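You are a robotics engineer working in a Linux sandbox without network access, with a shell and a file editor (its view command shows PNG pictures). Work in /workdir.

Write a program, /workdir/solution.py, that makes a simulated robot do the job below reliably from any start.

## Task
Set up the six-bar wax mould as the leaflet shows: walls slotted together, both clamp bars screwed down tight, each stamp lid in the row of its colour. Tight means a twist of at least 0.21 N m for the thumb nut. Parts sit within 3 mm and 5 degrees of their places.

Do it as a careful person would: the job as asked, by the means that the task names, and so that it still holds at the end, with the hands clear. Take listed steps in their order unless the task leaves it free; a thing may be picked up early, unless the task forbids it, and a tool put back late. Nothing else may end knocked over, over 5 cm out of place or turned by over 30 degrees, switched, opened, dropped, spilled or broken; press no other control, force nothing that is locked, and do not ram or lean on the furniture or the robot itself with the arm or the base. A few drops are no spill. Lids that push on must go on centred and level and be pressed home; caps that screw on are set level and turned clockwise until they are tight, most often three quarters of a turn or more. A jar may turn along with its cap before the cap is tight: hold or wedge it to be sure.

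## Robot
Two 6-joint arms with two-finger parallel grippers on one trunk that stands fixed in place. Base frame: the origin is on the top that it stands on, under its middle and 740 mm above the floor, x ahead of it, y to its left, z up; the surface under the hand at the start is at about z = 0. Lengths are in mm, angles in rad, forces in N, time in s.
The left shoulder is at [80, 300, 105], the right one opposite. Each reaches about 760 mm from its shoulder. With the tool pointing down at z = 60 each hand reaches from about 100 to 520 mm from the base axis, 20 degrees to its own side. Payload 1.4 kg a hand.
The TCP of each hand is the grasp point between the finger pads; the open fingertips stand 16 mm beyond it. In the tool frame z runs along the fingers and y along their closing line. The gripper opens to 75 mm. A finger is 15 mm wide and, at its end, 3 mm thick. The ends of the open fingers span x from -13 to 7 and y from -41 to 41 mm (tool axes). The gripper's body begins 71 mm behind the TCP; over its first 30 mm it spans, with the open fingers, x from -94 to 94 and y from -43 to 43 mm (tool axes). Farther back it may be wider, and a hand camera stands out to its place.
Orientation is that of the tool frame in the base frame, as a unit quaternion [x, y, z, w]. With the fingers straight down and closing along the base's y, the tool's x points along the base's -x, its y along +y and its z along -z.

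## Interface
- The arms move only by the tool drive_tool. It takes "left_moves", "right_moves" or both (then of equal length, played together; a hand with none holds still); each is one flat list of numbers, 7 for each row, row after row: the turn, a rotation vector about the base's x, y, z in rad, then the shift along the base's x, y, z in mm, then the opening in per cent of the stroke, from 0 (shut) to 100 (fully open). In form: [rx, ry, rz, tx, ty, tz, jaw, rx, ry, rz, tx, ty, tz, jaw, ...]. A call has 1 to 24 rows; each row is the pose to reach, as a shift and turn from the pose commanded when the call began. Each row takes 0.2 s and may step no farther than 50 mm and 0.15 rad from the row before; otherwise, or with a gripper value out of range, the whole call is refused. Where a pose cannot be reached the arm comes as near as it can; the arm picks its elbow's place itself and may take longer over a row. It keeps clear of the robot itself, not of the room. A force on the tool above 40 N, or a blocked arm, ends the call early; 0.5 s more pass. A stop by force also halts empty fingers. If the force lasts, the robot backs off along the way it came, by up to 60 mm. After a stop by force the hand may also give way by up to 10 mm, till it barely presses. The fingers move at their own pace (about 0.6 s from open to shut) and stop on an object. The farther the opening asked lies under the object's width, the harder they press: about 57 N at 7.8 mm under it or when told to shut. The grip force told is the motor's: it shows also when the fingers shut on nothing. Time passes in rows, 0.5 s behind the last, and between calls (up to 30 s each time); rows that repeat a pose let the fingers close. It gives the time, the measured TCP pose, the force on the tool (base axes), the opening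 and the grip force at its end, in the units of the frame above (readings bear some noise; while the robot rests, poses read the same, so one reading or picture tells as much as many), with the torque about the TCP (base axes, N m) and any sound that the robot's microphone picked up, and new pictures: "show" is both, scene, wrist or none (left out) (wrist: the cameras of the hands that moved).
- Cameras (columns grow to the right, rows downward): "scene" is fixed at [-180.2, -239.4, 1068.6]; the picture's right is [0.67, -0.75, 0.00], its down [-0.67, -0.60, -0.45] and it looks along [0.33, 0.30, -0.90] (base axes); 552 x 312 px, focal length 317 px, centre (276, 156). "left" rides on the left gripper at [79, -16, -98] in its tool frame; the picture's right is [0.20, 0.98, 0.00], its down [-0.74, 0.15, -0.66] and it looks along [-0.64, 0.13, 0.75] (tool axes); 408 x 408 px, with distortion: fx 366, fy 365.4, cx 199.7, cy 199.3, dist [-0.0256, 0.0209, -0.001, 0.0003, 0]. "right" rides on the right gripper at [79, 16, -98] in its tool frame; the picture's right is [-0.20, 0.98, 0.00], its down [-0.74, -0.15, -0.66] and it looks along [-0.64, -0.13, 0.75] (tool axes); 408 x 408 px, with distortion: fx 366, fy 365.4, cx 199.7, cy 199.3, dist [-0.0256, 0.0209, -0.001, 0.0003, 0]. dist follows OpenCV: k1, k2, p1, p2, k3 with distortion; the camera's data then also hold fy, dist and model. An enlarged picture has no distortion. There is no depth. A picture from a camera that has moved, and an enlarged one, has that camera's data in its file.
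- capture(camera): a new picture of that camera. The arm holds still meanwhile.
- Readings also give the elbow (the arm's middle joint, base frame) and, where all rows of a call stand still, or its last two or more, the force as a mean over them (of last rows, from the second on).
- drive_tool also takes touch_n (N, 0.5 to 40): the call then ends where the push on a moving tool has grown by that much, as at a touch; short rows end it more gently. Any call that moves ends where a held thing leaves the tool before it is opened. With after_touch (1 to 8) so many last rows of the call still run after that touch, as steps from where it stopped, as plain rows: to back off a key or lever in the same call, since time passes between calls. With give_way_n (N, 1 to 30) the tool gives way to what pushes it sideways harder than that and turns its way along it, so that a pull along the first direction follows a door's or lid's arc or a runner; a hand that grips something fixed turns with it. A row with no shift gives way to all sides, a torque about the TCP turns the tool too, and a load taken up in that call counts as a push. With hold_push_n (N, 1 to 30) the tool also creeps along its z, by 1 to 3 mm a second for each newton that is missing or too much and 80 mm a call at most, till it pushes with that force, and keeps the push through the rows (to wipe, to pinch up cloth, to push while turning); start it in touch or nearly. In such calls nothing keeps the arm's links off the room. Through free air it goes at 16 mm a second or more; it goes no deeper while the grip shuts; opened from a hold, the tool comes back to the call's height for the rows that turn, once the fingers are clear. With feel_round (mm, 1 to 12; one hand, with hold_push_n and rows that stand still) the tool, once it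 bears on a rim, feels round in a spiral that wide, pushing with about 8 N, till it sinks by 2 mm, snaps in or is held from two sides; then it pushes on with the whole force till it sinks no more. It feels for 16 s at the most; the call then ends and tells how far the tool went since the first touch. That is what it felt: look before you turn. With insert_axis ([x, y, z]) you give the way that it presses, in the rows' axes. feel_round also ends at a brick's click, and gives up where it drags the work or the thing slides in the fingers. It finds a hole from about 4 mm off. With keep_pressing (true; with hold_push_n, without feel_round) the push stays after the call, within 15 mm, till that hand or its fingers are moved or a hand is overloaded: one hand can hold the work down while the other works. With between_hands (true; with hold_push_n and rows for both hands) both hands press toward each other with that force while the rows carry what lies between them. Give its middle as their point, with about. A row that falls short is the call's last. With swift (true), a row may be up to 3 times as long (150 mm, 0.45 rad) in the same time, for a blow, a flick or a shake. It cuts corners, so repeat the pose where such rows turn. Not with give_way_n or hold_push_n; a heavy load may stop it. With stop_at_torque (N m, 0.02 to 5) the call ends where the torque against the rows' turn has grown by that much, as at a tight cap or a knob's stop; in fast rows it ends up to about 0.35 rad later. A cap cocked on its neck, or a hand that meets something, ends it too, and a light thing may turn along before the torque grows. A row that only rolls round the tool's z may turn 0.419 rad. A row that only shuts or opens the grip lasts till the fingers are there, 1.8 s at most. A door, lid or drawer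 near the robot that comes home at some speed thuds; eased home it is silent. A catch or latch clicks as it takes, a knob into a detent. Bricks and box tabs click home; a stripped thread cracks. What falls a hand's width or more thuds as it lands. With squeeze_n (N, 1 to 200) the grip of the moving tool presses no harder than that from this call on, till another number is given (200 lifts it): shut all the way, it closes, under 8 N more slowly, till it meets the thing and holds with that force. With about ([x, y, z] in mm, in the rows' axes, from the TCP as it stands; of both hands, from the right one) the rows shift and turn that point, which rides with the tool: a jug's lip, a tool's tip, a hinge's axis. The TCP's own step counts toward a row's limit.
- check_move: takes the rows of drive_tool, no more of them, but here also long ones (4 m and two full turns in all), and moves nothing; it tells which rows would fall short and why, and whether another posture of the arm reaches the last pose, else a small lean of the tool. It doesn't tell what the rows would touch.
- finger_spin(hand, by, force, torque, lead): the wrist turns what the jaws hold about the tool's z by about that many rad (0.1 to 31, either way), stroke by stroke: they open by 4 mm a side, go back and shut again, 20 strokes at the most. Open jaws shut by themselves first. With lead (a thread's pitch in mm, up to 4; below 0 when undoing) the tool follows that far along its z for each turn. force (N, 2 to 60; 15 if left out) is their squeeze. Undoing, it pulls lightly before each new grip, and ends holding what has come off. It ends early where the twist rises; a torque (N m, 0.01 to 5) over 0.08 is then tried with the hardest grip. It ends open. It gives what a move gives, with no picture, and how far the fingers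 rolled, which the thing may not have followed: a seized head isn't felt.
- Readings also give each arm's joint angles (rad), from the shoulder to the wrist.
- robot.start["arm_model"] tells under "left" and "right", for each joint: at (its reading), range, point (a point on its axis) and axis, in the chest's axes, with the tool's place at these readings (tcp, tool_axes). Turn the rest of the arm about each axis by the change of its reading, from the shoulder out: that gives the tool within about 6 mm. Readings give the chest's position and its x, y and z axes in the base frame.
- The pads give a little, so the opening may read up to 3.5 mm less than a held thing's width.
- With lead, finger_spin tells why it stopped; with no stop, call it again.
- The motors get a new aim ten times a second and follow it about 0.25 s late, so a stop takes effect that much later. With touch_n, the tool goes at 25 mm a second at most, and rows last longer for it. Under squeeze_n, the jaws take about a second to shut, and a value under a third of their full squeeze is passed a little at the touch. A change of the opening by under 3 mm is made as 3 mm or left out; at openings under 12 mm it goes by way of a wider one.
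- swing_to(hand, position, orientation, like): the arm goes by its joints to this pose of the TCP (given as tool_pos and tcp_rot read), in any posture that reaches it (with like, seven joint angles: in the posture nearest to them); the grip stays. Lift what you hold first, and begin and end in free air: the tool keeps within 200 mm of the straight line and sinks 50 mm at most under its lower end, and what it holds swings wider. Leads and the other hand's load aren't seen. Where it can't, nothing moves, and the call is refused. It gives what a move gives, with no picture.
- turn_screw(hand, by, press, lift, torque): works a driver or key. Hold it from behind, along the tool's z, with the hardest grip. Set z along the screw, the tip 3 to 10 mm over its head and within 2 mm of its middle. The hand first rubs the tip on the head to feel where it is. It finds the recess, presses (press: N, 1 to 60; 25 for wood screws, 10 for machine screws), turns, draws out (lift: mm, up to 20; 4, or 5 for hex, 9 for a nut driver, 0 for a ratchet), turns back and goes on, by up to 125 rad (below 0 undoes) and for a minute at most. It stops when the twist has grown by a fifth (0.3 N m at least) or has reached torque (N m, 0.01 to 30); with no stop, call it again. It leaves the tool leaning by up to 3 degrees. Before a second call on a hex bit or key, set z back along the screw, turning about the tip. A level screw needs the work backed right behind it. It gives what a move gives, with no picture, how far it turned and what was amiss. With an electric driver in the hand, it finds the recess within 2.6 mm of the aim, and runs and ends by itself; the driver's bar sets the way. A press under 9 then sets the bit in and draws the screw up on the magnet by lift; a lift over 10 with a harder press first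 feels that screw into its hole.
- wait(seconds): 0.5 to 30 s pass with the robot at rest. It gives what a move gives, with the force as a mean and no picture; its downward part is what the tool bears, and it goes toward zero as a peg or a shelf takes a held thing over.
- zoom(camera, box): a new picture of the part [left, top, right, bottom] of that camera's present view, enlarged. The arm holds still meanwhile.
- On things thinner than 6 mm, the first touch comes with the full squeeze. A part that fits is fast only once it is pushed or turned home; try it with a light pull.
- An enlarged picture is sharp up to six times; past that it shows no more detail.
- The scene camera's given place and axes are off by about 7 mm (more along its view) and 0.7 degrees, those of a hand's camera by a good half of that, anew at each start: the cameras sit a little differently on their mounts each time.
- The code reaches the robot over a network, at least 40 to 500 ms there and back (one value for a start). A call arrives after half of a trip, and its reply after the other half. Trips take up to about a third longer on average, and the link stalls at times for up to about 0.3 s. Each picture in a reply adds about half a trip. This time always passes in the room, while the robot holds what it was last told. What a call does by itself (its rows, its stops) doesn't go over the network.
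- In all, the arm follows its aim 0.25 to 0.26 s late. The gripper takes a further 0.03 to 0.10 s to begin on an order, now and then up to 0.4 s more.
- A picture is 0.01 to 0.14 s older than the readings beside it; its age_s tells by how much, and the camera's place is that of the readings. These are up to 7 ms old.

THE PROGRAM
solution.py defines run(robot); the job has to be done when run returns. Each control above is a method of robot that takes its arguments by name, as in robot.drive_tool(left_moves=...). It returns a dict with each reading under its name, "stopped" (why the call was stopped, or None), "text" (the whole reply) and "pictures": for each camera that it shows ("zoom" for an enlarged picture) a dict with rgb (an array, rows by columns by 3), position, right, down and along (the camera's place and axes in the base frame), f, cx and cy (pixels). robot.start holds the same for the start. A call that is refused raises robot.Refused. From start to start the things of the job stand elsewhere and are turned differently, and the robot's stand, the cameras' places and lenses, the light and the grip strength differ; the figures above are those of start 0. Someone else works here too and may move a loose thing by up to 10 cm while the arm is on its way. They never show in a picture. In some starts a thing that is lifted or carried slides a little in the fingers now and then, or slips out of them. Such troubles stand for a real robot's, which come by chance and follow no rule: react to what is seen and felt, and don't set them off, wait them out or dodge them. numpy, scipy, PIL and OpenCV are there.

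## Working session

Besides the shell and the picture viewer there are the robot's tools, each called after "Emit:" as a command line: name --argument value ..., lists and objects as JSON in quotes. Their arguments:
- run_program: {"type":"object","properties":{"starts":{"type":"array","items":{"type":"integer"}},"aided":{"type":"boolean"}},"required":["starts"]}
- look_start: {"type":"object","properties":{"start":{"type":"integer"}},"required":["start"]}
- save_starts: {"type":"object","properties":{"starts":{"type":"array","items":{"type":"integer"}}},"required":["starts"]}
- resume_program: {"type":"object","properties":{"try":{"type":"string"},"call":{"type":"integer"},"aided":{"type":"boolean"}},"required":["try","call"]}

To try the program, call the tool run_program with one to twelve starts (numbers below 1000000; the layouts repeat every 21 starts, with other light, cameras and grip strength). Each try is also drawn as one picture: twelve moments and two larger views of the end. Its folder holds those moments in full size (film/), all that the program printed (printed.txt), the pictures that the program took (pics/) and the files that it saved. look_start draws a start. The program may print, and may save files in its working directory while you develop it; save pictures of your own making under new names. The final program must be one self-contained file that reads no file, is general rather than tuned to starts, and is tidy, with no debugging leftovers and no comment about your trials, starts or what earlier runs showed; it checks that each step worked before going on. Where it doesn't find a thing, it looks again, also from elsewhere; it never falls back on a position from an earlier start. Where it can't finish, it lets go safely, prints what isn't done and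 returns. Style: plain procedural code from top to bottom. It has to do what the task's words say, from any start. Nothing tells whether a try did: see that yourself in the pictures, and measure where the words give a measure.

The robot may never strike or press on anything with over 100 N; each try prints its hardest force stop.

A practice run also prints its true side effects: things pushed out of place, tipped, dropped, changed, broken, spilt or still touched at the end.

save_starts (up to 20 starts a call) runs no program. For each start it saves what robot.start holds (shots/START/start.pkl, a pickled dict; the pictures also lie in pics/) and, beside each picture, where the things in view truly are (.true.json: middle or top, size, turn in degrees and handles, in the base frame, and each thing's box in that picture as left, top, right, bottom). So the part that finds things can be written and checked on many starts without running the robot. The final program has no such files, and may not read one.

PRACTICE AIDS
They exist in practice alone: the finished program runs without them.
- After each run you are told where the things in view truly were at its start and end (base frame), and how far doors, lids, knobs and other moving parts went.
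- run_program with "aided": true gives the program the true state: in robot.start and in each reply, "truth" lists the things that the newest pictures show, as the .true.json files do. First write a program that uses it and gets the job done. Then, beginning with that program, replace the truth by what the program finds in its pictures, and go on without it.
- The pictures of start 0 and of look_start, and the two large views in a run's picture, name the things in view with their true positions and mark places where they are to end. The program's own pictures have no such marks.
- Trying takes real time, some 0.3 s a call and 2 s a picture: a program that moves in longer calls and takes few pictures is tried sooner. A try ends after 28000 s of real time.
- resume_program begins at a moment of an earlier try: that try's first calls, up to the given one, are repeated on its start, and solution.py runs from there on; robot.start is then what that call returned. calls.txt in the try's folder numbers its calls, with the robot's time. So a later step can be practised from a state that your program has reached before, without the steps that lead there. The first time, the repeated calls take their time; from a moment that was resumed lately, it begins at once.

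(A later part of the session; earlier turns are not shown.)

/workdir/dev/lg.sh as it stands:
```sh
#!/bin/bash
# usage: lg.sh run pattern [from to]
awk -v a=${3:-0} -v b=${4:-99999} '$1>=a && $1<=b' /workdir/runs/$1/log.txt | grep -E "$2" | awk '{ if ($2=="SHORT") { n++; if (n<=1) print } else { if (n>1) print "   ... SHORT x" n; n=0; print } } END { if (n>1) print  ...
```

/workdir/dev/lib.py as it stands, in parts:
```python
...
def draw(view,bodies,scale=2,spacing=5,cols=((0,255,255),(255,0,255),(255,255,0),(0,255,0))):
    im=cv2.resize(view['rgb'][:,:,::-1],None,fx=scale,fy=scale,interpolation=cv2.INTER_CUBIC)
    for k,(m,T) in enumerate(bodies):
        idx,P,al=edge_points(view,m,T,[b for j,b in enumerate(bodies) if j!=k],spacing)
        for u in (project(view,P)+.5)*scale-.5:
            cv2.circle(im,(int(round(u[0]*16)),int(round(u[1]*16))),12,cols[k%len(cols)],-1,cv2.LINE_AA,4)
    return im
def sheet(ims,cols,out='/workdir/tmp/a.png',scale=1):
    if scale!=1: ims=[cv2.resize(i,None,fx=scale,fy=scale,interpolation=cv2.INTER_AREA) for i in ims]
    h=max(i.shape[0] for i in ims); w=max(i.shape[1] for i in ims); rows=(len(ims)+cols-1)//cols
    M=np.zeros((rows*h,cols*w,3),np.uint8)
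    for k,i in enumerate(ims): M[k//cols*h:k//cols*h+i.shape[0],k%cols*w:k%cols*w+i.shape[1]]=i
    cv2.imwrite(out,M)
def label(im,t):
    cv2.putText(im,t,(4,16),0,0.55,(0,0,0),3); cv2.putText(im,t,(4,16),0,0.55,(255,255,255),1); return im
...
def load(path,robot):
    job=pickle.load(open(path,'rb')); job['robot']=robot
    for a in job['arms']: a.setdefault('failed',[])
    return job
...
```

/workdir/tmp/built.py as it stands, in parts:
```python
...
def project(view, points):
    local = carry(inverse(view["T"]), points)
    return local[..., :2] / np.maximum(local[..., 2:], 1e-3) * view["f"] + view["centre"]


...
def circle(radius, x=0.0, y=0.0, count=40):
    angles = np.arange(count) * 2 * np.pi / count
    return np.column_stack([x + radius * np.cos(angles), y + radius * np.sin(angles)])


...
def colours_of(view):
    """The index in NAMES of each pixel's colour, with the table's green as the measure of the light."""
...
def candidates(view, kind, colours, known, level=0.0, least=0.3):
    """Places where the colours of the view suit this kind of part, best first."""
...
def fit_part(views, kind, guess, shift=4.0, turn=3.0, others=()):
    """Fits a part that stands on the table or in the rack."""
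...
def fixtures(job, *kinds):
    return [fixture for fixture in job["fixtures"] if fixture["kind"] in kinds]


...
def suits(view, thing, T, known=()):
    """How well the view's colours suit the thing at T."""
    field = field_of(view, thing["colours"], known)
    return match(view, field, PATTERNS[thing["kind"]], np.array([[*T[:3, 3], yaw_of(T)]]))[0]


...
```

Emit:
run_program --starts '[105,106,107,108,109,110,111,112,113,114,115,116]' --aided true

```text
start 105: the program ran to its end; ended at 2343 s after 1127 calls; force stops 0; side effects: none; picture: runs/050_start105/film.png
truly, at the start (base frame, mm): long mould wall middle [376.0, 412.0, 21.0], turned 0.0 degrees; long mould wall middle [376.0, 448.0, 21.0], turned 0.0 degrees; long mould wall middle [376.0, 484.0, 21.0], turned 0.0 degrees; short mould wall middle [195.0, 479.0, 14.0], turned 90.0 degrees; short mould wall middle [524.0, 248.0, 14.0], turned -86.0 degrees; short mould wall middle [425.0, 728.0, 14.0], turned -38.0 degrees; clamp bar middle [207.0, 194.0, 6.0], turned -92.0 degrees; clamp bar middle [254.0, 187.0, 6.0], turned -90.0 degrees; stamp lid middle [465.0, -47.0, 16.0], turned -87.0 degrees; stamp lid middle [120.0, 108.0, 16.0], turned -74.0 degrees; stamp lid middle [308.0, -273.0, 16.0], turned 102.0 degrees; stamp lid middle [71.0, -137.0, 16.0], turned -152.0 degrees; stamp lid middle [339.0, -57.0, 16.0], turned -62.0 degrees; stamp lid middle [576.0, -173.0, 16.0], turned -131.0 degrees; thumb nut middle [417.0, -143.0, 9.0], turned 167.0 degrees; thumb nut middle [234.0, -39.0, 9.0], turned 11.0 degrees
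truly, at the end (base frame, mm): long mould wall middle [464.0, 200.0, 27.0], turned 90.0 degrees; long mould wall middle [401.0, 200.0, 27.0], turned -90.0 degrees; long mould wall middle [338.0, 200.0, 27.0], turned -90.0 degrees; short mould wall middle [401.0, 65.0, 30.0], turned 0.0 degrees; short mould wall middle [401.0, 246.0, 30.0], turned 180.0 degrees; short mould wall middle [401.0, 155.0, 30.0], turned 0.0 degrees; short mould wall middle [401.0, 335.0, 30.0], turned 0.0 degrees; clamp bar middle [323.0, 200.0, 44.0], turned -90.0 degrees; clamp bar middle [479.0, 201.0, 44.0], turned 90.0 degrees; stamp lid middle [369.0, 290.0, 54.0], turned -90.0 degrees; stamp lid middle [432.0, 291.0, 54.0], turned 90.0 degrees; stamp lid middle [369.0, 200.0, 54.0], turned 90.0 degrees; stamp lid middle [433.0, 201.0, 54.0], turned -90.0 degrees; stamp lid middle [432.0, 111.0, 54.0], turned -90.0 degrees; stamp lid middle [369.0, 110.0, 54.0], turned -90.0 degrees; thumb nut middle [323.0, 200.0, 59.0], turned -139.0 degrees
421 short wall outcome False []
705 nut outcome False []
708 nut outcome None []
The mould is set up.

start 106: the program ran to its end; ended at 3588 s after 1956 calls; force stops 0; side effects: none; picture: runs/050_start106/film.png
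truly, at the start (base frame, mm): long mould wall middle [376.0, 212.0, 21.0], turned 0.0 degrees; long mould wall middle [376.0, 248.0, 21.0], turned 0.0 degrees; long mould wall middle [376.0, 284.0, 21.0], turned 0.0 degrees; short mould wall middle [376.0, 320.0, 18.0], turned 0.0 degrees; short mould wall middle [376.0, 356.0, 18.0], turned 0.0 degrees; short mould wall middle [304.0, 490.0, 14.0], turned -155.0 degrees; short mould wall middle [376.0, 428.0, 18.0], turned 0.0 degrees; clamp bar middle [113.0, 40.0, 6.0], turned 97.0 degrees; clamp bar middle [225.0, 31.0, 6.0], turned -88.0 degrees; stamp lid middle [485.0, -266.0, 16.0], turned -89.0 degrees; stamp lid middle [441.0, -428.0, 16.0], turned 63.0 degrees; stamp lid middle [221.0, -476.0, 16.0], turned 85.0 degrees; stamp lid middle [175.0, -173.0, 16.0], turned -11.0 degrees; stamp lid middle [405.0, -294.0, 16.0], turned -95.0 degrees; stamp lid middle [582.0, -349.0, 16.0], turned 72.0 degrees; thumb nut middle [35.0, -116.0, 9.0], turned -76.0 degrees
truly, at the end (base frame, mm): long mould wall middle [464.0, 0.0, 27.0], turned -90.0 degrees; long mould wall middle [338.0, 0.0, 27.0], turned -90.0 degrees; long mould wall middle [401.0, 0.0, 27.0], turned -90.0 degrees; short mould wall middle [401.0, 46.0, 30.0], turned 0.0 degrees; short mould wall middle [401.0, 136.0, 30.0], turned 0.0 degrees; short mould wall middle [401.0, -45.0, 30.0], turned 180.0 degrees; short mould wall middle [401.0, -135.0, 30.0], turned 0.0 degrees; clamp bar middle [323.0, 1.0, 44.0], turned 90.0 degrees; clamp bar middle [479.0, 1.0, 44.0], turned -90.0 degrees; stamp lid middle [369.0, 91.0, 54.0], turned -90.0 degrees; stamp lid middle [433.0, 91.0, 54.0], turned 89.0 degrees; stamp lid middle [370.0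, 0.0, 54.0], turned 90.0 degrees; stamp lid middle [432.0, 1.0, 54.0], turned -91.0 degrees; stamp lid middle [432.0, -90.0, 54.0], turned 90.0 degrees; stamp lid middle [369.0, -90.0, 54.0], turned 91.0 degrees; thumb nut middle [479.0, 0.0, 59.0], turned 60.0 degrees
849 nut outcome False []
886 nut outcome None []
931 nut outcome False []
974 nut outcome False []
1775 lid outcome False []
1917 lid outcome False []
The mould is set up.

start 107: the program ran to its end; ended at 2618 s after 1271 calls; force stops 0; side effects: none; picture: runs/050_start107/film.png
truly, at the start (base frame, mm): long mould wall middle [376.0, 412.0, 21.0], turned 0.0 degrees; long mould wall middle [376.0, 448.0, 21.0], turned 0.0 degrees; long mould wall middle [376.0, 484.0, 21.0], turned 0.0 degrees; short mould wall middle [376.0, 520.0, 18.0], turned 0.0 degrees; short mould wall middle [334.0, 374.0, 14.0], turned -178.0 degrees; short mould wall middle [468.0, 714.0, 14.0], turned 32.0 degrees; short mould wall middle [376.0, 628.0, 18.0], turned 0.0 degrees; clamp bar middle [162.0, 313.0, 6.0], turned 98.0 degrees; clamp bar middle [251.0, 155.0, 6.0], turned 101.0 degrees; stamp lid middle [621.0, -146.0, 16.0], turned 83.0 degrees; stamp lid middle [281.0, -281.0, 16.0], turned -79.0 degrees; stamp lid middle [141.0, -92.0, 16.0], turned 75.0 degrees; stamp lid middle [296.0, -135.0, 16.0], turned 2.0 degrees; stamp lid middle [468.0, -89.0, 16.0], turned -26.0 degrees; stamp lid middle [405.0, -217.0, 16.0], turned -66.0 degrees; thumb nut middle [365.0, -62.0, 9.0], turned 174.0 degrees
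truly, at the end (base frame, mm): long mould wall middle [464.0, 200.0, 27.0], turned 90.0 degrees; long mould wall middle [401.0, 200.0, 27.0], turned -90.0 degrees; long mould wall middle [338.0, 200.0, 27.0], turned -90.0 degrees; short mould wall middle [401.0, 65.0, 30.0], turned 0.0 degrees; short mould wall middle [402.0, 334.0, 30.0], turned 180.0 degrees; short mould wall middle [401.0, 245.0, 30.0], turned 0.0 degrees; short mould wall middle [401.0, 155.0, 30.0], turned 0.0 degrees; clamp bar middle [323.0, 201.0, 44.0], turned 89.0 degrees; clamp bar middle [479.0, 199.0, 44.0], turned -90.0 degrees; stamp lid middle [369.0, 289.0, 54.0], turned -90.0 degrees; stamp lid middle [433.0, 289.0, 54.0], turned 90.0 degrees; stamp lid middle [433.0, 200.0, 54.0], turned 90.0 degrees; stamp lid middle [369.0, 200.0, 54.0], turned 90.0 degrees; stamp lid middle [370.0, 110.0, 54.0], turned -90.0 degrees; stamp lid middle [433.0, 110.0, 54.0], turned -90.0 degrees; thumb nut middle [479.0, 200.0, 59.0], turned -174.0 degrees
515 bar outcome False []
565 bar outcome None []
1034 lid outcome False []
1042 lid outcome False []
The mould is set up.

start 108: the program ran to its end; ended at 1933 s after 1194 calls; force stops 0; side effects: none; picture: runs/050_start108/film.png
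truly, at the start (base frame, mm): long mould wall middle [376.0, 412.0, 21.0], turned 0.0 degrees; long mould wall middle [376.0, 448.0, 21.0], turned 0.0 degrees; long mould wall middle [376.0, 484.0, 21.0], turned 0.0 degrees; short mould wall middle [437.0, 698.0, 14.0], turned 168.0 degrees; short mould wall middle [376.0, 556.0, 18.0], turned 0.0 degrees; short mould wall middle [376.0, 592.0, 18.0], turned 0.0 degrees; short mould wall middle [376.0, 628.0, 18.0], turned 0.0 degrees; clamp bar middle [206.0, 195.0, 6.0], turned -91.0 degrees; clamp bar middle [261.0, 136.0, 6.0], turned -87.0 degrees; stamp lid middle [501.0, -60.0, 16.0], turned -110.0 degrees; stamp lid middle [197.0, -259.0, 16.0], turned -112.0 degrees; stamp lid middle [374.0, -191.0, 16.0], turned -105.0 degrees; stamp lid middle [193.0, -129.0, 16.0], turned -148.0 degrees; stamp lid middle [362.0, -41.0, 16.0], turned -111.0 degrees; stamp lid middle [540.0, -205.0, 16.0], turned 159.0 degrees; thumb nut middle [199.0, -28.0, 9.0], turned -54.0 degrees
truly, at the end (base frame, mm): long mould wall middle [464.0, 200.0, 27.0], turned -90.0 degrees; long mould wall middle [401.0, 200.0, 27.0], turned -90.0 degrees; long mould wall middle [338.0, 200.0, 27.0], turned -90.0 degrees; short mould wall middle [401.0, 334.0, 30.0], turned 180.0 degrees; short mould wall middle [402.0, 65.0, 30.0], turned 0.0 degrees; short mould wall middle [401.0, 155.0, 30.0], turned 0.0 degrees; short mould wall middle [401.0, 245.0, 30.0], turned 0.0 degrees; clamp bar middle [479.0, 200.0, 44.0], turned -90.0 degrees; clamp bar middle [323.0, 199.0, 44.0], turned 90.0 degrees; stamp lid middle [432.0, 290.0, 54.0], turned -90.0 degrees; stamp lid middle [370.0, 290.0, 54.0], turned -90.0 degrees; stamp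 lid middle [369.0, 200.0, 54.0], turned -90.0 degrees; stamp lid middle [433.0, 200.0, 54.0], turned -90.0 degrees; stamp lid middle [432.0, 109.0, 54.0], turned -90.0 degrees; stamp lid middle [370.0, 109.0, 54.0], turned -90.0 degrees; thumb nut middle [479.0, 200.0, 59.0], turned 12.0 degrees
339 STOPPED drive_tool stopped in row 5 (left hand): the held thing left the tool; the commanded pose is now the measured one
341 short wall outcome None []
715 STOPPED drive_tool stopped in row 6 (left hand): the held thing left the tool; the commanded pose is now the measured one
717 nut outcome None []
1029 STOPPED drive_tool stopped in row 9 (right hand): the held thing left the tool; the commanded pose is now the measured one
1031 lid outcome None []
1044 lid outcome False []
1047 lid outcome None []
The mould is set up.

start 109: the program ran to its end; ended at 2164 s after 1199 calls; force stops 0; side effects: none; picture: runs/050_start109/film.png
truly, at the start (base frame, mm): long mould wall middle [376.0, 212.0, 21.0], turned 0.0 degrees; long mould wall middle [376.0, 248.0, 21.0], turned 0.0 degrees; long mould wall middle [376.0, 284.0, 21.0], turned 0.0 degrees; short mould wall middle [305.0, 520.0, 14.0], turned -139.0 degrees; short mould wall middle [376.0, 356.0, 18.0], turned 0.0 degrees; short mould wall middle [376.0, 392.0, 18.0], turned 0.0 degrees; short mould wall middle [376.0, 428.0, 18.0], turned 0.0 degrees; clamp bar middle [185.0, 13.0, 6.0], turned -86.0 degrees; clamp bar middle [106.0, -43.0, 6.0], turned -98.0 degrees; stamp lid middle [383.0, -412.0, 16.0], turned 4.0 degrees; stamp lid middle [278.0, -417.0, 16.0], turned -84.0 degrees; stamp lid middle [654.0, -266.0, 16.0], turned -112.0 degrees; stamp lid middle [306.0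, -240.0, 16.0], turned 95.0 degrees; stamp lid middle [397.0, -265.0, 16.0], turned -102.0 degrees; stamp lid middle [575.0, -396.0, 16.0], turned 48.0 degrees; leaflet middle [661.0, 27.0, 133.0], turned -92.0 degrees
truly, at the end (base frame, mm): long mould wall middle [464.0, 0.0, 27.0], turned -90.0 degrees; long mould wall middle [338.0, 0.0, 27.0], turned -90.0 degrees; long mould wall middle [401.0, 0.0, 27.0], turned -90.0 degrees; short mould wall middle [401.0, 45.0, 30.0], turned 180.0 degrees; short mould wall middle [401.0, 135.0, 30.0], turned 0.0 degrees; clamp bar middle [479.0, -1.0, 44.0], turned -90.0 degrees; clamp bar middle [323.0, -1.0, 44.0], turned -90.0 degrees; stamp lid middle [432.0, 90.0, 54.0], turned 90.0 degrees; stamp lid middle [369.0, 90.0, 54.0], turned -90.0 degrees; stamp lid middle [369.0, 0.0, 54.0], turned -90.0 degrees; stamp lid middle [432.0, 0.0, 54.0], turned -90.0 degrees; stamp lid middle [432.0, -90.0, 54.0], turned -90.0 degrees; stamp lid middle [370.0, -90.0, 54.0], turned 90.0 degrees; thumb nut middle [479.0, 0.0, 59.0], turned 150.0 degrees; thumb nut middle [323.0, 0.0, 59.0], turned -44.0 degrees
522 bar outcome False [([479.0, 1.0, 44.0], -90.0, 0)]
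The mould is set up.

start 110: the program ran to its end; ended at 2664 s after 1232 calls; force stops 0; side effects: none; picture: runs/050_start110/film.png
truly, at the start (base frame, mm): long mould wall middle [376.0, 212.0, 21.0], turned 0.0 degrees; long mould wall middle [376.0, 248.0, 21.0], turned 0.0 degrees; long mould wall middle [376.0, 284.0, 21.0], turned 0.0 degrees; short mould wall middle [376.0, 320.0, 18.0], turned 0.0 degrees; short mould wall middle [376.0, 356.0, 18.0], turned 0.0 degrees; short mould wall middle [376.0, 392.0, 18.0], turned 0.0 degrees; short mould wall middle [309.0, 551.0, 14.0], turned -154.0 degrees; clamp bar middle [134.0, 58.0, 6.0], turned 98.0 degrees; clamp bar middle [262.0, -17.0, 6.0], turned -91.0 degrees; stamp lid middle [598.0, -287.0, 16.0], turned 47.0 degrees; stamp lid middle [324.0, -483.0, 16.0], turned 160.0 degrees; stamp lid middle [422.0, -386.0, 16.0], turned -2.0 degrees; stamp lid middle [323.0, -230.0, 16.0], turned 146.0 degrees; stamp lid middle [461.0, -257.0, 16.0], turned -120.0 degrees; stamp lid middle [482.0, -492.0, 16.0], turned -176.0 degrees; thumb nut middle [234.0, -316.0, 9.0], turned -130.0 degrees
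truly, at the end (base frame, mm): long mould wall middle [464.0, 0.0, 27.0], turned -90.0 degrees; long mould wall middle [338.0, 0.0, 27.0], turned -90.0 degrees; long mould wall middle [401.0, 0.0, 27.0], turned -90.0 degrees; short mould wall middle [401.0, -45.0, 30.0], turned 0.0 degrees; short mould wall middle [401.0, 45.0, 30.0], turned 0.0 degrees; short mould wall middle [401.0, 135.0, 30.0], turned 0.0 degrees; short mould wall middle [401.0, -135.0, 30.0], turned 180.0 degrees; clamp bar middle [323.0, 1.0, 44.0], turned 90.0 degrees; clamp bar middle [479.0, 1.0, 44.0], turned -90.0 degrees; stamp lid middle [370.0, 90.0, 54.0], turned 89.0 degrees; stamp lid middle [432.0, 90.0, 54.0], turned -90.0 degrees; stamp lid middle [433.0, 0.0, 54.0], turned -89.0 degrees; stamp lid middle [370.0, 0.0, 54.0], turned 90.0 degrees; stamp lid middle [433.0, -90.0, 54.0], turned -89.0 degrees; stamp lid middle [369.0, -90.0, 54.0], turned 90.0 degrees; thumb nut middle [323.0, 0.0, 59.0], turned 1.0 degrees
323 long wall outcome False [([464.0, 0.0, 27.0], -90.0, 0)]
The mould is set up.

start 111: the program ran to its end; ended at 1426 s after 762 calls; force stops 0; side effects: none; picture: runs/050_start111/film.png
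truly, at the start (base frame, mm): long mould wall middle [376.0, 212.0, 21.0], turned 0.0 degrees; long mould wall middle [376.0, 248.0, 21.0], turned 0.0 degrees; long mould wall middle [376.0, 284.0, 21.0], turned 0.0 degrees; short mould wall middle [376.0, 320.0, 18.0], turned 0.0 degrees; short mould wall middle [347.0, 509.0, 14.0], turned -138.0 degrees; short mould wall middle [376.0, 392.0, 18.0], turned 0.0 degrees; short mould wall middle [376.0, 428.0, 18.0], turned 0.0 degrees; clamp bar middle [165.0, 72.0, 6.0], turned -91.0 degrees; clamp bar middle [228.0, 6.0, 6.0], turned -90.0 degrees; stamp lid middle [466.0, -245.0, 16.0], turned -1.0 degrees; stamp lid middle [283.0, -368.0, 16.0], turned 67.0 degrees; stamp lid middle [384.0, -402.0, 16.0], turned -93.0 degrees; stamp lid middle [356.0, -240.0, 16.0], turned 86.0 degrees; stamp lid middle [129.0, -172.0, 16.0], turned -5.0 degrees; stamp lid middle [667.0, -392.0, 16.0], turned 141.0 degrees; thumb nut middle [224.0, -252.0, 9.0], turned 108.0 degrees
truly, at the end (base frame, mm): long mould wall middle [464.0, 0.0, 27.0], turned -90.0 degrees; long mould wall middle [338.0, 0.0, 27.0], turned -90.0 degrees; long mould wall middle [401.0, 0.0, 27.0], turned -90.0 degrees; short mould wall middle [401.0, -44.0, 30.0], turned 0.0 degrees; short mould wall middle [401.0, 135.0, 30.0], turned 180.0 degrees; short mould wall middle [401.0, 46.0, 30.0], turned 0.0 degrees; clamp bar middle [323.0, -1.0, 44.0], turned -90.0 degrees; clamp bar middle [479.0, -1.0, 44.0], turned -90.0 degrees; stamp lid middle [283.0, -368.0, 16.0], turned 67.0 degrees; stamp lid middle [384.0, -402.0, 16.0], turned -93.0 degrees; stamp lid middle [356.0, -240.0, 16.0], turned 86.0 degrees; stamp lid middle [129.0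, -172.0, 16.0], turned -5.0 degrees; stamp lid middle [667.0, -392.0, 16.0], turned 141.0 degrees; thumb nut middle [479.0, 0.0, 58.0], turned 175.0 degrees; thumb nut middle [18.0, -152.0, 9.0], turned 169.0 degrees
192 STOPPED drive_tool stopped in row 5 (left hand): the held thing left the tool; the commanded pose is now the measured one
194 long wall outcome None []
348 STOPPED drive_tool stopped in row 5 (left hand): the held thing left the tool; the commanded pose is now the measured one
350 short wall outcome None []
507 bar outcome False [([479.0, 0.0, 44.0], -90.0, 0)]
Not in place: 1 x nut, 6 x lid

start 112: the program ran to its end; ended at 2182 s after 1293 calls; force stops 0; side effects: none; picture: runs/050_start112/film.png
truly, at the start (base frame, mm): long mould wall middle [376.0, 212.0, 21.0], turned 0.0 degrees; long mould wall middle [376.0, 248.0, 21.0], turned 0.0 degrees; long mould wall middle [376.0, 284.0, 21.0], turned 0.0 degrees; short mould wall middle [484.0, 503.0, 14.0], turned 173.0 degrees; short mould wall middle [376.0, 356.0, 18.0], turned 0.0 degrees; short mould wall middle [376.0, 392.0, 18.0], turned 0.0 degrees; short mould wall middle [376.0, 428.0, 18.0], turned 0.0 degrees; clamp bar middle [177.0, 27.0, 6.0], turned -90.0 degrees; clamp bar middle [245.0, 2.0, 6.0], turned -93.0 degrees; stamp lid middle [303.0, -252.0, 16.0], turned 63.0 degrees; stamp lid middle [187.0, -395.0, 16.0], turned 67.0 degrees; stamp lid middle [375.0, -374.0, 16.0], turned -76.0 degrees; stamp lid middle [148.0, -203.0, 16.0], turned 2.0 degrees; stamp lid middle [460.0, -259.0, 16.0], turned -30.0 degrees; stamp lid middle [549.0, -398.0, 16.0], turned -26.0 degrees; thumb nut middle [303.0, -367.0, 9.0], turned 84.0 degrees
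truly, at the end (base frame, mm): long mould wall middle [464.0, 0.0, 27.0], turned -90.0 degrees; long mould wall middle [338.0, 0.0, 27.0], turned -90.0 degrees; long mould wall middle [401.0, 0.0, 27.0], turned -90.0 degrees; short mould wall middle [401.0, 136.0, 30.0], turned 180.0 degrees; short mould wall middle [401.0, 46.0, 30.0], turned 0.0 degrees; clamp bar middle [479.0, -1.0, 44.0], turned -90.0 degrees; clamp bar middle [323.0, -1.0, 44.0], turned -90.0 degrees; stamp lid middle [433.0, 91.0, 54.0], turned 90.0 degrees; stamp lid middle [369.0, 91.0, 54.0], turned 90.0 degrees; stamp lid middle [433.0, 1.0, 54.0], turned -90.0 degrees; stamp lid middle [369.0, 0.0, 54.0], turned 90.0 degrees
The mould is set up.

start 113: the program ran to its end; ended at 2366 s after 1189 calls; force stops 0; side effects: none; picture: runs/050_start113/film.png
truly, at the start (base frame, mm): long mould wall middle [376.0, 412.0, 21.0], turned 0.0 degrees; long mould wall middle [376.0, 448.0, 21.0], turned 0.0 degrees; long mould wall middle [376.0, 484.0, 21.0], turned 0.0 degrees; short mould wall middle [397.0, 707.0, 14.0], turned 140.0 degrees; short mould wall middle [376.0, 556.0, 18.0], turned 0.0 degrees; clamp bar middle [119.0, 65.0, 6.0], turned 89.0 degrees; clamp bar middle [248.0, 220.0, 6.0], turned -90.0 degrees; stamp lid middle [494.0, -27.0, 16.0], turned -82.0 degrees; stamp lid middle [347.0, -161.0, 16.0], turned -166.0 degrees; stamp lid middle [315.0, -261.0, 16.0], turned -2.0 degrees; stamp lid middle [274.0, -35.0, 16.0], turned -16.0 degrees; stamp lid middle [378.0, -22.0, 16.0], turned 102.0 degrees; stamp lid middle [646.0, -90.0, 16.0], turned -5.0 degrees; thumb nut middle [183.0, -169.0, 9.0], turned 4.0 degrees; thumb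 nut middle [470.0, -134.0, 9.0], turned -117.0 degrees; leaflet middle [659.0, 172.0, 133.0], turned -92.0 degrees
truly, at the end (base frame, mm): long mould wall middle [464.0, 200.0, 27.0], turned 90.0 degrees; long mould wall middle [401.0, 200.0, 27.0], turned -90.0 degrees; long mould wall middle [338.0, 200.0, 27.0], turned -90.0 degrees; short mould wall middle [401.0, 335.0, 30.0], turned 180.0 degrees; short mould wall middle [402.0, 66.0, 30.0], turned 0.0 degrees; short mould wall middle [402.0, 156.0, 30.0], turned 0.0 degrees; short mould wall middle [401.0, 245.0, 30.0], turned 0.0 degrees; clamp bar middle [323.0, 201.0, 44.0], turned 90.0 degrees; clamp bar middle [479.0, 200.0, 44.0], turned 90.0 degrees; stamp lid middle [432.0, 290.0, 54.0], turned 90.0 degrees; stamp lid middle [370.0, 291.0, 54.0], turned -90.0 degrees; stamp lid middle [370.0, 201.0, 54.0], turned 90.0 degrees; stamp lid middle [432.0, 201.0, 54.0], turned -90.0 degrees; stamp lid middle [433.0, 111.0, 54.0], turned -90.0 degrees; stamp lid middle [370.0, 110.0, 54.0], turned 90.0 degrees; thumb nut middle [479.0, 200.0, 58.0], turned -20.0 degrees
569 nut outcome False []
585 nut outcome False []
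600 nut outcome False []
613 nut outcome False []
627 nut outcome False []
642 nut outcome False []
657 nut outcome False []
1027 lid outcome None []
The mould is set up.

start 114: the program ran to its end; ended at 2556 s after 1441 calls; force stops 0; side effects: none; picture: runs/050_start114/film.png
truly, at the start (base frame, mm): long mould wall middle [376.0, 212.0, 21.0], turned 0.0 degrees; long mould wall middle [376.0, 248.0, 21.0], turned 0.0 degrees; long mould wall middle [376.0, 284.0, 21.0], turned 0.0 degrees; short mould wall middle [376.0, 320.0, 18.0], turned 0.0 degrees; short mould wall middle [147.0, 155.0, 14.0], turned 73.0 degrees; short mould wall middle [376.0, 392.0, 18.0], turned 0.0 degrees; short mould wall middle [376.0, 428.0, 18.0], turned 0.0 degrees; clamp bar middle [215.0, 22.0, 6.0], turned -90.0 degrees; clamp bar middle [262.0, 8.0, 6.0], turned -91.0 degrees; stamp lid middle [283.0, -416.0, 16.0], turned -177.0 degrees; stamp lid middle [162.0, -383.0, 16.0], turned -173.0 degrees; stamp lid middle [520.0, -389.0, 16.0], turned -75.0 degrees; stamp lid middle [257.0, -214.0, 16.0], turned -41.0 degrees; stamp lid middle [379.0, -235.0, 16.0], turned -88.0 degrees; stamp lid middle [529.0, -273.0, 16.0], turned 91.0 degrees; thumb nut middle [58.0, -173.0, 9.0], turned -145.0 degrees
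truly, at the end (base frame, mm): long mould wall middle [464.0, 0.0, 27.0], turned -90.0 degrees; short mould wall middle [402.0, -45.0, 30.0], turned 0.0 degrees; short mould wall middle [401.0, -135.0, 30.0], turned 0.0 degrees; short mould wall middle [402.0, 45.0, 30.0], turned 0.0 degrees; clamp bar middle [323.0, 1.0, 44.0], turned -90.0 degrees; clamp bar middle [479.0, 0.0, 44.0], turned -90.0 degrees; stamp lid middle [432.0, 90.0, 54.0], turned -90.0 degrees; stamp lid middle [369.0, 90.0, 54.0], turned 90.0 degrees; stamp lid middle [370.0, 0.0, 54.0], turned -90.0 degrees; stamp lid middle [432.0, 0.0, 54.0], turned -90.0 degrees; stamp lid middle [433.0, -90.0, 54.0], turned 90.0 degrees; stamp lid middle [369.0, -89.0, 54.0], turned -90.0 degrees; thumb nut middle [479.0, 0.0, 59.0], turned 35.0 degrees
221 long wall outcome False [([464.0, 0.0, 27.0], -90.0, 0)]
1230 lid outcome False []
1233 lid outcome None []
The mould is set up.

start 115: the program ran to its end; ended at 1981 s after 1033 calls; force stops 0; side effects: none; picture: runs/050_start115/film.png
truly, at the start (base frame, mm): long mould wall middle [376.0, 412.0, 21.0], turned 0.0 degrees; long mould wall middle [376.0, 448.0, 21.0], turned 0.0 degrees; long mould wall middle [376.0, 484.0, 21.0], turned 0.0 degrees; short mould wall middle [376.0, 520.0, 18.0], turned 0.0 degrees; short mould wall middle [376.0, 556.0, 18.0], turned 0.0 degrees; short mould wall middle [266.0, 676.0, 14.0], turned -170.0 degrees; short mould wall middle [376.0, 628.0, 18.0], turned 0.0 degrees; clamp bar middle [184.0, 205.0, 6.0], turned -102.0 degrees; clamp bar middle [258.0, 216.0, 6.0], turned -91.0 degrees; stamp lid middle [396.0, -46.0, 16.0], turned -94.0 degrees; stamp lid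 middle [673.0, -166.0, 16.0], turned -63.0 degrees; stamp lid middle [280.0, -50.0, 16.0], turned -58.0 degrees; stamp lid middle [524.0, -147.0, 16.0], turned 76.0 degrees; stamp lid middle [412.0, -304.0, 16.0], turned -150.0 degrees; thumb nut middle [189.0, -38.0, 9.0], turned -159.0 degrees; thumb nut middle [101.0, -74.0, 9.0], turned 101.0 degrees
truly, at the end (base frame, mm): long mould wall middle [464.0, 200.0, 27.0], turned 90.0 degrees; long mould wall middle [401.0, 200.0, 27.0], turned -90.0 degrees; long mould wall middle [338.0, 200.0, 27.0], turned -90.0 degrees; short mould wall middle [401.0, 65.0, 30.0], turned 0.0 degrees; short mould wall middle [401.0, 155.0, 30.0], turned 0.0 degrees; short mould wall middle [401.0, 244.0, 30.0], turned -180.0 degrees; short mould wall middle [401.0, 334.0, 30.0], turned 0.0 degrees; clamp bar middle [323.0, 199.0, 44.0], turned -90.0 degrees; clamp bar middle [479.0, 201.0, 44.0], turned 90.0 degrees; stamp lid middle [432.0, 290.0, 54.0], turned 90.0 degrees; stamp lid middle [369.0, 290.0, 54.0], turned -90.0 degrees; stamp lid middle [369.0, 200.0, 54.0], turned 90.0 degrees; stamp lid middle [432.0, 200.0, 54.0], turned -90.0 degrees; stamp lid middle [370.0, 110.0, 54.0], turned 90.0 degrees; stamp lid middle [433.0, 110.0, 54.0], turned -90.0 degrees; thumb nut middle [479.0, 200.0, 59.0], turned -122.0 degrees
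The mould is set up.

start 116: the program ran to its end; ended at 2149 s after 1270 calls; force stops 0; side effects: none; picture: runs/050_start116/film.png
truly, at the start (base frame, mm): long mould wall middle [376.0, 212.0, 21.0], turned 0.0 degrees; long mould wall middle [376.0, 248.0, 21.0], turned 0.0 degrees; long mould wall middle [376.0, 284.0, 21.0], turned 0.0 degrees; short mould wall middle [346.0, 503.0, 14.0], turned -144.0 degrees; short mould wall middle [376.0, 356.0, 18.0], turned 0.0 degrees; short mould wall middle [376.0, 392.0, 18.0], turned 0.0 degrees; short mould wall middle [376.0, 428.0, 18.0], turned 0.0 degrees; clamp bar middle [109.0, 67.0, 6.0], turned -98.0 degrees; clamp bar middle [221.0, -10.0, 6.0], turned -103.0 degrees; stamp lid middle [498.0, -257.0, 16.0], turned -98.0 degrees; stamp lid middle [244.0, -432.0, 16.0], turned 156.0 degrees; stamp lid middle [486.0, -500.0, 16.0], turned -20.0 degrees; stamp lid middle [254.0, -243.0, 16.0], turned 14.0 degrees; stamp lid middle [407.0, -236.0, 16.0], turned -82.0 degrees; stamp lid middle [368.0, -369.0, 16.0], turned -42.0 degrees; thumb nut middle [116.0, -184.0, 9.0], turned 134.0 degrees
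truly, at the end (base frame, mm): long mould wall middle [464.0, 0.0, 27.0], turned -90.0 degrees; long mould wall middle [338.0, 0.0, 27.0], turned -90.0 degrees; long mould wall middle [401.0, 0.0, 27.0], turned -90.0 degrees; short mould wall middle [401.0, 45.0, 30.0], turned -180.0 degrees; short mould wall middle [401.0, 135.0, 30.0], turned 0.0 degrees; short mould wall middle [401.0, -134.0, 30.0], turned 0.0 degrees; clamp bar middle [323.0, 0.0, 44.0], turned -90.0 degrees; clamp bar middle [479.0, -1.0, 44.0], turned -90.0 degrees; stamp lid middle [433.0, 90.0, 54.0], turned -90.0 degrees; stamp lid middle [368.0, 90.0, 54.0], turned 90.0 degrees; stamp lid middle [369.0, 0.0, 54.0], turned -90.0 degrees; stamp lid middle [432.0, 0.0, 54.0], turned -90.0 degrees; stamp lid middle [432.0, -90.0, 54.0], turned -90.0 degrees; stamp lid middle [369.0, -89.0, 54.0], turned 90.0 degrees; thumb nut middle [323.0, 0.0, 59.0], turned -135.0 degrees; thumb nut middle [479.0, 0.0, 59.0], turned -121.0 degrees
The mould is set up.
```

```bash
cd /workdir; for s in 105 106 107 108 109 110 111 112 113 114 115 116; do echo -n "$s: FORCE $(grep -c FORCE runs/050_start$s/log.txt) NOPATH $(grep -c NOPATH runs/050_start$s/log.txt) SHORT $(grep -c SHORT runs/050_start$s/log.txt) BARRED $(grep -c BARRED runs/050_start$s/log.txt) | "; grep sweep runs/050_start$s/log.txt | sed 's/.*sweep//' | awk '{printf "%s/%s/%s..%s ", $1,$3,$5,$NF}'; echo; done; echo; W=150 dev/lg.sh 050_start111 "MOVE|OUTCOME|found|sighting|BARRED|NOPATH|gripped|sweep" 540 800; tail -3 runs/050_start111/calls.txt | cut -c1-150
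```

```text
105: FORCE 0 NOPATH 0 SHORT 0 BARRED 0 | 120/2222/0.4..0.74] 120/2206/0.3..0.48] 
106: FORCE 0 NOPATH 0 SHORT 0 BARRED 0 | 95/2326/0.2..0.81] 30/2244/0.1..0.74] 
107: FORCE 0 NOPATH 0 SHORT 0 BARRED 0 | 120/2214/0.6..0.74] 120/2318/0.4..0.54] 
108: FORCE 0 NOPATH 0 SHORT 3 BARRED 0 | 120/2222/0.4..0.67] 120/2258/0.4..0.76] 
109: FORCE 0 NOPATH 0 SHORT 0 BARRED 0 | 95/2326/0.2..0.77] 120/2214/0.5..0.58] 
110: FORCE 0 NOPATH 0 SHORT 0 BARRED 0 | 95/2304/0.1..0.76] 120/2236/0.7..0.77] 
111: FORCE 0 NOPATH 0 SHORT 2 BARRED 0 | 85/2110/0.1..0.62] 
112: FORCE 0 NOPATH 0 SHORT 0 BARRED 0 | 95/2342/0.2..0.69] 120/2296/0.4..0.73] 
113: FORCE 0 NOPATH 0 SHORT 0 BARRED 0 | 120/2230/0.3..0.62] 120/2230/0.4..0.74] 
114: FORCE 0 NOPATH 0 SHORT 0 BARRED 0 | 95/2320/0.1..0.73] 120/2236/0.4..0.76] 
115: FORCE 0 NOPATH 0 SHORT 0 BARRED 0 | 120/2252/0.4..0.67] 120/2326/0.3..0.45] 
116: FORCE 0 NOPATH 0 SHORT 0 BARRED 0 | 90/2206/0.2..0.76] 120/2266/0.5..0.55] 

552   OUTCOME True [([479.0, -1.0, 44.0], -90.0, 0)]
552   MOVE bar [165.  73.] -> [-78.   0.]  cost 1.3 right spot -9 tilt 5 bank 0 head 89 t 398
565   gripped 19.8
592   OUTCOME True [([323.0, -1.0, 44.0], -90.0, 0)]
592   MOVE nut [ 222. -251.] -> [78.  0.]  cost 2.6 right spot -5 tilt 25 bank 0 head 304 t 449
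604   gripped 25.3
757   sweep 85 turned 2110 twists 0.1 [0.08 0.08 0.09 0.1  0.11 0.06 0.12 0.11 0.26 0.33 0.38 0.53 0.61 0.62]
760   OUTCOME True [([479.0, 0.0, 58.0], 175.0, 0)]
760 1419.3 s drive_tool
761 1425.3 s drive_tool
762 1426.3 s drive_tool
```

```bash
cd /workdir; W=150 dev/lg.sh 050_start113 "MOVE|OUTCOME|found|sighting|BARRED|NOPATH|gripped|SHORT" 550 700; echo; W=150 dev/lg.sh 050_start106 "MOVE|OUTCOME|found|sighting|BARRED|NOPATH|gripped|SHORT|sweep|way up|again" 800 1300
```

```text
559   OUTCOME True [([323.0, 201.0, 44.0], 90.0, 0)]
561   MOVE nut [ 179. -168.] -> [78.  0.]  cost 1.4 left spot -4 tilt 20 bank 0 head 292 t 439
569   OUTCOME False []
571   MOVE nut [ 178. -169.] -> [78.  0.]  cost 1.4 left spot -4 tilt 20 bank -0 head 262 t 449
585   OUTCOME False []
587   MOVE nut [ 181. -169.] -> [78.  0.]  cost 1.4 left spot -4 tilt 15 bank 0 head 307 t 460
600   OUTCOME False []
601   MOVE nut [ 179. -169.] -> [78.  0.]  cost 1.4 left spot -4 tilt 20 bank 0 head 322 t 471
613   OUTCOME False []
615   MOVE nut [ 180. -169.] -> [78.  0.]  cost 1.5 left spot -4 tilt 15 bank -0 head 247 t 481
627   OUTCOME False []
629   MOVE nut [ 180. -168.] -> [78.  0.]  cost 1.5 left spot -4 tilt 20 bank -0 head 232 t 492
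642   OUTCOME False []
645   MOVE nut [ 181. -168.] -> [78.  0.]  cost 1.5 left spot -5 tilt 25 bank -0 head 278 t 503
657   OUTCOME False []
660   MOVE nut [ 179. -169.] -> [78.  0.]  cost 1.7 left spot -4 tilt 15 bank -0 head 337 t 514
676   gripped 25.2

802   sweep 95 turned 2326 twists 0.2 [0.14 0.08 0.13 0.07 0.1  0.15 0.11 0.05 0.12 0.11 0.11 0.52 0.66 0.81]
805   OUTCOME True [([479.0, 0.0, 59.0], 59.0, 0)]
840   MOVE nut [  34. -117.] -> [-78.   0.]  cost 1.5 left spot -1 tilt -0 bank 0 head 230 t 684
849   OUTCOME False []
883   MOVE nut [  33. -120.] -> [-78.   0.]  cost 1.7 right spot -3 tilt 10 bank 0 head 5 t 706
886   OUTCOME None []
890   sighting upturned nut [ -41. -106.   -1.] yaw -20 met 0.73 suit 1.00 loose 0.3
890   sighting upturned nut [-17. -33.  -0.] yaw 18 met 0.27 suit 0.56 loose 0.8
890   sighting rolled nut [ -42. -106.   -0.] yaw -16 met 0.58 suit 0.86 loose 0.5
890   sighting rolled nut [ -50. -108.   -0.] yaw 168 met 0.48 suit 0.55 loose 0.6
890   sighting rolled nut [-25. -28.   0.] yaw -51 met 0.32 suit 0.43 loose 0.9
890   sighting rolled nut [-29. -32.  -0.] yaw 148 met 0.40 suit 0.50 loose 0.9
890   sighting rolled nut [  8. -44.  -0.] yaw -41 met 0.38 suit 0.28 loose 1.0
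890   sighting rolled nut [ 17. -42.   1.] yaw 149 met 0.34 suit 0.26 loose 1.2
890   sighting rolled nut [ 29. -33.   0.] yaw -50 met 0.57 suit 0.41 loose 1.5
890   sighting rolled nut [ 25. -29.  -0.] yaw 130 met 0.40 suit 0.29 loose 1.5
890   found nut [ -40.99 -105.76    0.  ] 88.3
921   MOVE nut [ -41. -106.] -> [-78.   0.]  cost 2.5 right spot -6 tilt 35 bank 0 head 73 t 726
931   OUTCOME False []
965   MOVE nut [ -44. -103.] -> [-78.   0.]  cost 2.4 right spot -6 tilt 30 bank -0 head 88 t 773
974   OUTCOME False []
1007   MOVE nut [ -43. -104.] -> [-78.   0.]  cost 3.2 left spot -1 tilt -0 bank -0 head 313 t 816
1020   gripped 26.9
```

```bash
cd /workdir; awk '$1>=561 && $1<=680' runs/050_start113/fits.txt | cut -c1-110 | head -30; echo; awk '$1>=840 && $1<=1022' runs/050_start106/fits.txt | grep -v "^890" | cut -c1-110; python3 - <<'E'
import pickle,numpy as np
j=pickle.load(open('runs/050_start111/ck_592.pkl','rb'))
print([(t['kind'],t['T'][:3,3].round().tolist()) for t in j['things'] if not t['set']])
E
```

```text
564 nut met 0.94 n 99 off 2.5 x 0.92 [-0.24 -0.9   6.22] [-0.18 -0.02  0.  ]
568 nut met 0.41 n 98 off 2.2 x 0.39 [-0.05  3.02  0.56] [-0.22 -0.07 -0.  ]
574 nut met 0.93 n 99 off 2.2 x 0.90 [2.4  0.98 5.31] [-0.08  0.07  0.  ]
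578 nut met 0.98 n 97 off 3.7 x 0.96 [ 0.5  -0.3   5.44] [-0.2   0.08 -0.  ]
584 nut met 0.48 n 96 off 2.1 x 0.42 [-0.81  1.09 -2.08] [0.03 0.01 0.  ]
590 nut met 0.89 n 91 off 2.0 x 0.86 [-2.02 -0.35  4.94] [-0.09 -0.03 -0.  ]
594 nut met 0.91 n 99 off 3.5 x 0.89 [0.14 0.09 5.24] [-0.16 -0.07 -0.  ]
599 nut met 0.41 n 101 off 3.4 x 0.40 [-1.82  2.76 -2.42] [-0.06 -0.04 -0.  ]
604 nut met 0.90 n 98 off 2.4 x 0.88 [-0.73 -0.37  5.94] [-0.12  0.01 -0.  ]
608 nut met 0.94 n 94 off 4.2 x 0.91 [1.42 0.34 6.1 ] [-0.21 -0.06 -0.  ]
612 nut met 0.41 n 98 off 4.1 x 0.34 [-2.28  2.58 -3.24] [-0.2  -0.28 -0.  ]
618 nut met 0.95 n 102 off 2.4 x 0.90 [0.37 1.07 5.73] [-0.15  0.11 -0.  ]
622 nut met 0.97 n 99 off 4.4 x 0.94 [-0.24 -0.45  6.49] [-0.26  0.14  0.  ]
626 nut met 0.41 n 98 off 4.0 x 0.36 [ 1.46  1.77 -4.25] [ 0.13 -0.1  -0.  ]
632 nut met 0.96 n 99 off 2.6 x 0.92 [0.74 0.07 6.29] [-0.17  0.17 -0.  ]
636 nut met 0.94 n 97 off 4.2 x 0.90 [-0.16 -0.09  6.26] [-0.15  0.2  -0.  ]
641 nut met 0.37 n 96 off 1.8 x 0.27 [-1.19  0.06  1.78] [-0.14  0.05  0.  ]
648 nut met 0.90 n 92 off 2.9 x 0.87 [-2.   -0.81  7.1 ] [-0.08  0.05 -0.  ]
652 nut met 0.91 n 92 off 3.8 x 0.89 [0.41 0.35 5.59] [-0.18  0.06  0.  ]
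656 nut met 0.47 n 93 off 1.5 x 0.37 [-1.11 -1.16  0.89] [-0.01 -0.08  0.  ]
663 nut met 0.94 n 99 off 2.3 x 0.91 [-0.5  -0.1   5.78] [-0.11  0.   -0.  ]
667 nut met 0.95 n 98 off 4.2 x 0.93 [1.53 0.59 5.97] [-0.2 -0.  -0. ]
670 nut met 0.92 n 98 off 5.1 x 0.87 [ 0.68 -0.19  6.1 ] [-0.16 -0.03  0.  ]

844 nut met 0.94 n 92 off 1.2 x 0.93 [-1.3  -2.9   2.45] [-0.01  0.05  0.  ]
848 nut met 0.19 n 106 off 2.1 x 0.14 [ 2.84  0.23 -1.2 ] [0.01 0.03 0.  ]
886 nut met 0.17 n 86 off 0.7 x 0.09 [3.22 1.42 0.44] [-0.    0.01 -0.  ]
926 nut met 0.97 n 70 off 2.5 x 0.93 [-2.93  2.74  5.91] [0.   0.13 0.  ]
930 nut met 0.32 n 88 off 1.8 x 0.31 [-0.11 -1.23 -2.41] [0.06 0.09 0.  ]
969 nut met 0.96 n 83 off 2.8 x 0.93 [ 0.8  -1.32  6.78] [0.07 0.14 0.  ]
973 nut met 0.45 n 91 off 2.7 x 0.38 [-0.72 -3.59 -1.12] [ 0.35  0.02 -0.  ]
1012 nut met 0.91 n 89 off 1.4 x 0.89 [ 0.2  -6.2   1.65] [-0.03  0.09 -0.  ]
1016 nut met 0.92 n 106 off 2.7 x 0.89 [ 2.07 -1.37  3.12] [-0.03  0.21  0.  ]
1019 nut met 0.96 n 121 off 2.6 x 0.93 [-0.86  0.28  2.91] [-0.02  0.15  0.  ]
[('lid', [382.0, -404.0, 0.0]), ('lid', [355.0, -241.0, 0.0]), ('lid', [279.0, -367.0, 0.0]), ('lid', [465.0, -244.0, 0.0]), ('lid', [664.0, -393.0, 0.0]), ('lid', [129.0, -173.0, 0.0]), ('nut', [222.0, -251.0, 0.0]), ('rolled nut', [546.0, -788.0, 0.0])]
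```

```bash
cd /workdir; W=150 dev/lg.sh 050_start111 "survey|found|way up" 0 200; grep -c sighting runs/050_start111/log.txt; grep "sighting" runs/050_start111/log.txt | grep -E "546|18\. " ; cat > tmp/t90.py <<'E'
import sys; sys.path.insert(0,'/workdir/dev')
from lib import *
import lib
run=sys.argv[1]; P=np.array([float(sys.argv[2]),float(sys.argv[3]),9.])
V=pickle.load(open(f'/workdir/runs/{run}/views.pkl','rb'))
ims=[]
for i,v in enumerate(V):
    u=project(v,P[None])[0]
    if (u>0).all() and (u<408).all():
        im=np.ascontiguousarray(v['rgb'][:,:,::-1]); cv2.circle(im,tuple(int(x) for x in u),22,(0,0,255),1); ims.append(label(im,'%d %s'%(i,v['arm']['hand'])))
print(len(V),len(ims))
sheet(ims[:6],3)
E
python3 tmp/t90.py 050_start111 18 -152; ls runs/050_start111/fits | grep rolled | head -20 | tr '\n' ' '
```

```text
162   survey views 49 lacking [('nut', ('brass', 'wood', 'light', 'orange'))] [('orange', 'red'), ('green',), ('blue',)]
176   found rolled nut [ 546.07 -787.87    0.  ] 27.4
198   found long wall [375.82 212.57   4.  ] -0.2
19
176   sighting rolled nut [ 546. -788.   -0.] yaw 27 met 0.78 suit 0.67 loose 4.0
354   sighting flat short wall [375. 318.   8.] yaw 0 met 0.42 suit 0.39 loose 0.5
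354   sighting flat short wall [377. 318.   8.] yaw 180 met 0.47 suit 0.39 loose 0.4
49 3
0167_281_rollednut.jpg 0167_282_rollednut.jpg 0167_283_rollednut.jpg 0167_284_rollednut.jpg 0176_290_rollednut.jpg 0176_291_rollednut.jpg 0176_292_rollednut.jpg 0176_293_rollednut.jpg 0176_294_rollednut.jpg 0176_295_rollednut.jpg 0176_296_rollednut.jpg 0176_297_rollednut.jpg 0176_298_rollednut.jpg 0176_299_rollednut.jpg 0176_300_rollednut.jpg 0176_301_rollednut.jpg 
```

View /workdir/tmp/a.png

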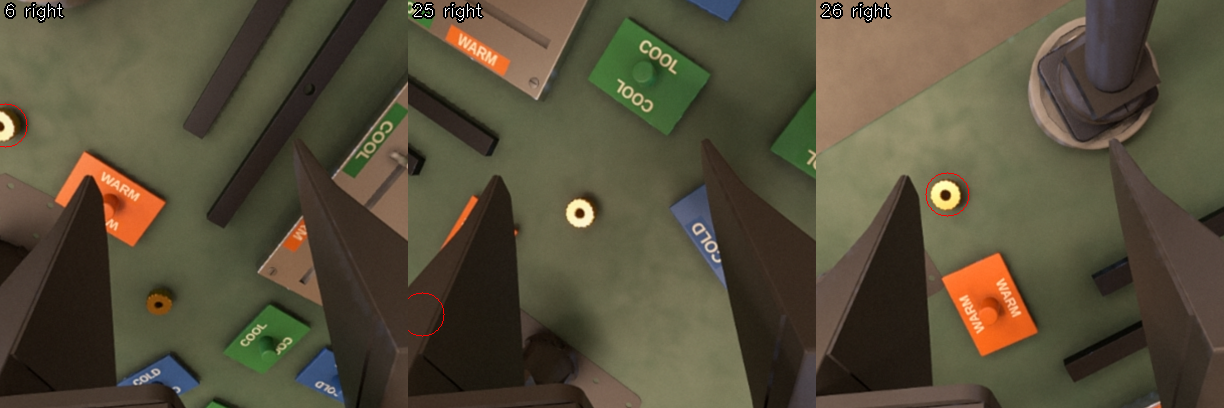

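```bash
cd /workdir; cat > tmp/t91.py <<'E'
import sys; sys.path.insert(0,'/workdir/dev')
from lib import *
import lib
run=sys.argv[1]
V=pickle.load(open(f'/workdir/runs/{run}/views.pkl','rb'))
job=pickle.load(open(sorted(glob.glob(f'/workdir/runs/{run}/ck_*.pkl'),key=lambda f:int(f.split('_')[-1][:-4]))[0],'rb'))
ims=[]
for i in map(int,sys.argv[2:]):
    v=V[i]
    for guess,sc in candidates(v,'nut',LOOKS['nut'][0],fixtures(job,'plate','leaflet'),0,0.3):
        f=fit_part([v],'nut',guess)
        s=suits(v,{'kind':'nut','colours':LOOKS['nut'][0]},f['T'])
        print(i,guess[:3,3],'%.2f'%sc,f['T'][:3,3],'met %.2f n %d suit %.2f'%(f['met'],f['count'],s))
        u=project(v,f['T'][None,:3,3])[0].astype(int)
        im=draw(v,[(MODELS['nut'],f['T'])],scale=6,spacing=4); a=np.clip(u-30,0,348)*6
        ims.append(im[a[1]:a[1]+360,a[0]:a[0]+360])
        pal=np.array([(0,90,0),(128,128,128),(255,0,0),(255,0,0),(0,255,0),(0,255,0),(80,130,180),(0,0,255),(0,0,255),(0,128,255),(0,128,255),(0,220,220),(0,220,220),(30,30,30),(255,255,255)],np.uint8)
        ims.append(cv2.resize(pal[colours_of(v)],None,fx=6,fy=6,interpolation=0)[a[1]:a[1]+360,a[0]:a[0]+360])
sheet(ims[:8],4)
E
python3 tmp/t91.py 050_start111 26 25
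```

```text
26 [  20.83 -148.51    0.  ] 0.80 [  16.98 -152.68   -0.55] met 0.94 n 51 suit 0.38
26 [  95.03 -147.89    0.  ] 0.60 [  97.5  -150.99    0.18] met 0.44 n 50 suit 0.50
26 [  91.21 -185.29    0.  ] 0.62 [  93.57 -185.01    0.03] met 0.34 n 50 suit 0.50
26 [ 149.6  -151.09    0.  ] 0.49 [ 151.18 -155.11    0.45] met 0.63 n 40 suit 0.33
26 [ 124.58 -192.02    0.  ] 0.48 [ 132.55 -182.92   -0.79] met 0.59 n 49 suit 0.11
26 [-122.44 -198.09    0.  ] 0.46 [-123.46 -199.73    0.4 ] met 0.12 n 23 suit 0.33
25 [ 230.22 -253.38    0.  ] 0.66 [ 222.31 -251.08    0.04] met 0.86 n 49 suit 0.00
25 [ 267.47 -365.85    0.  ] 0.34 [ 270.5  -363.84   -0.53] met 0.77 n 16 suit 0.08
```

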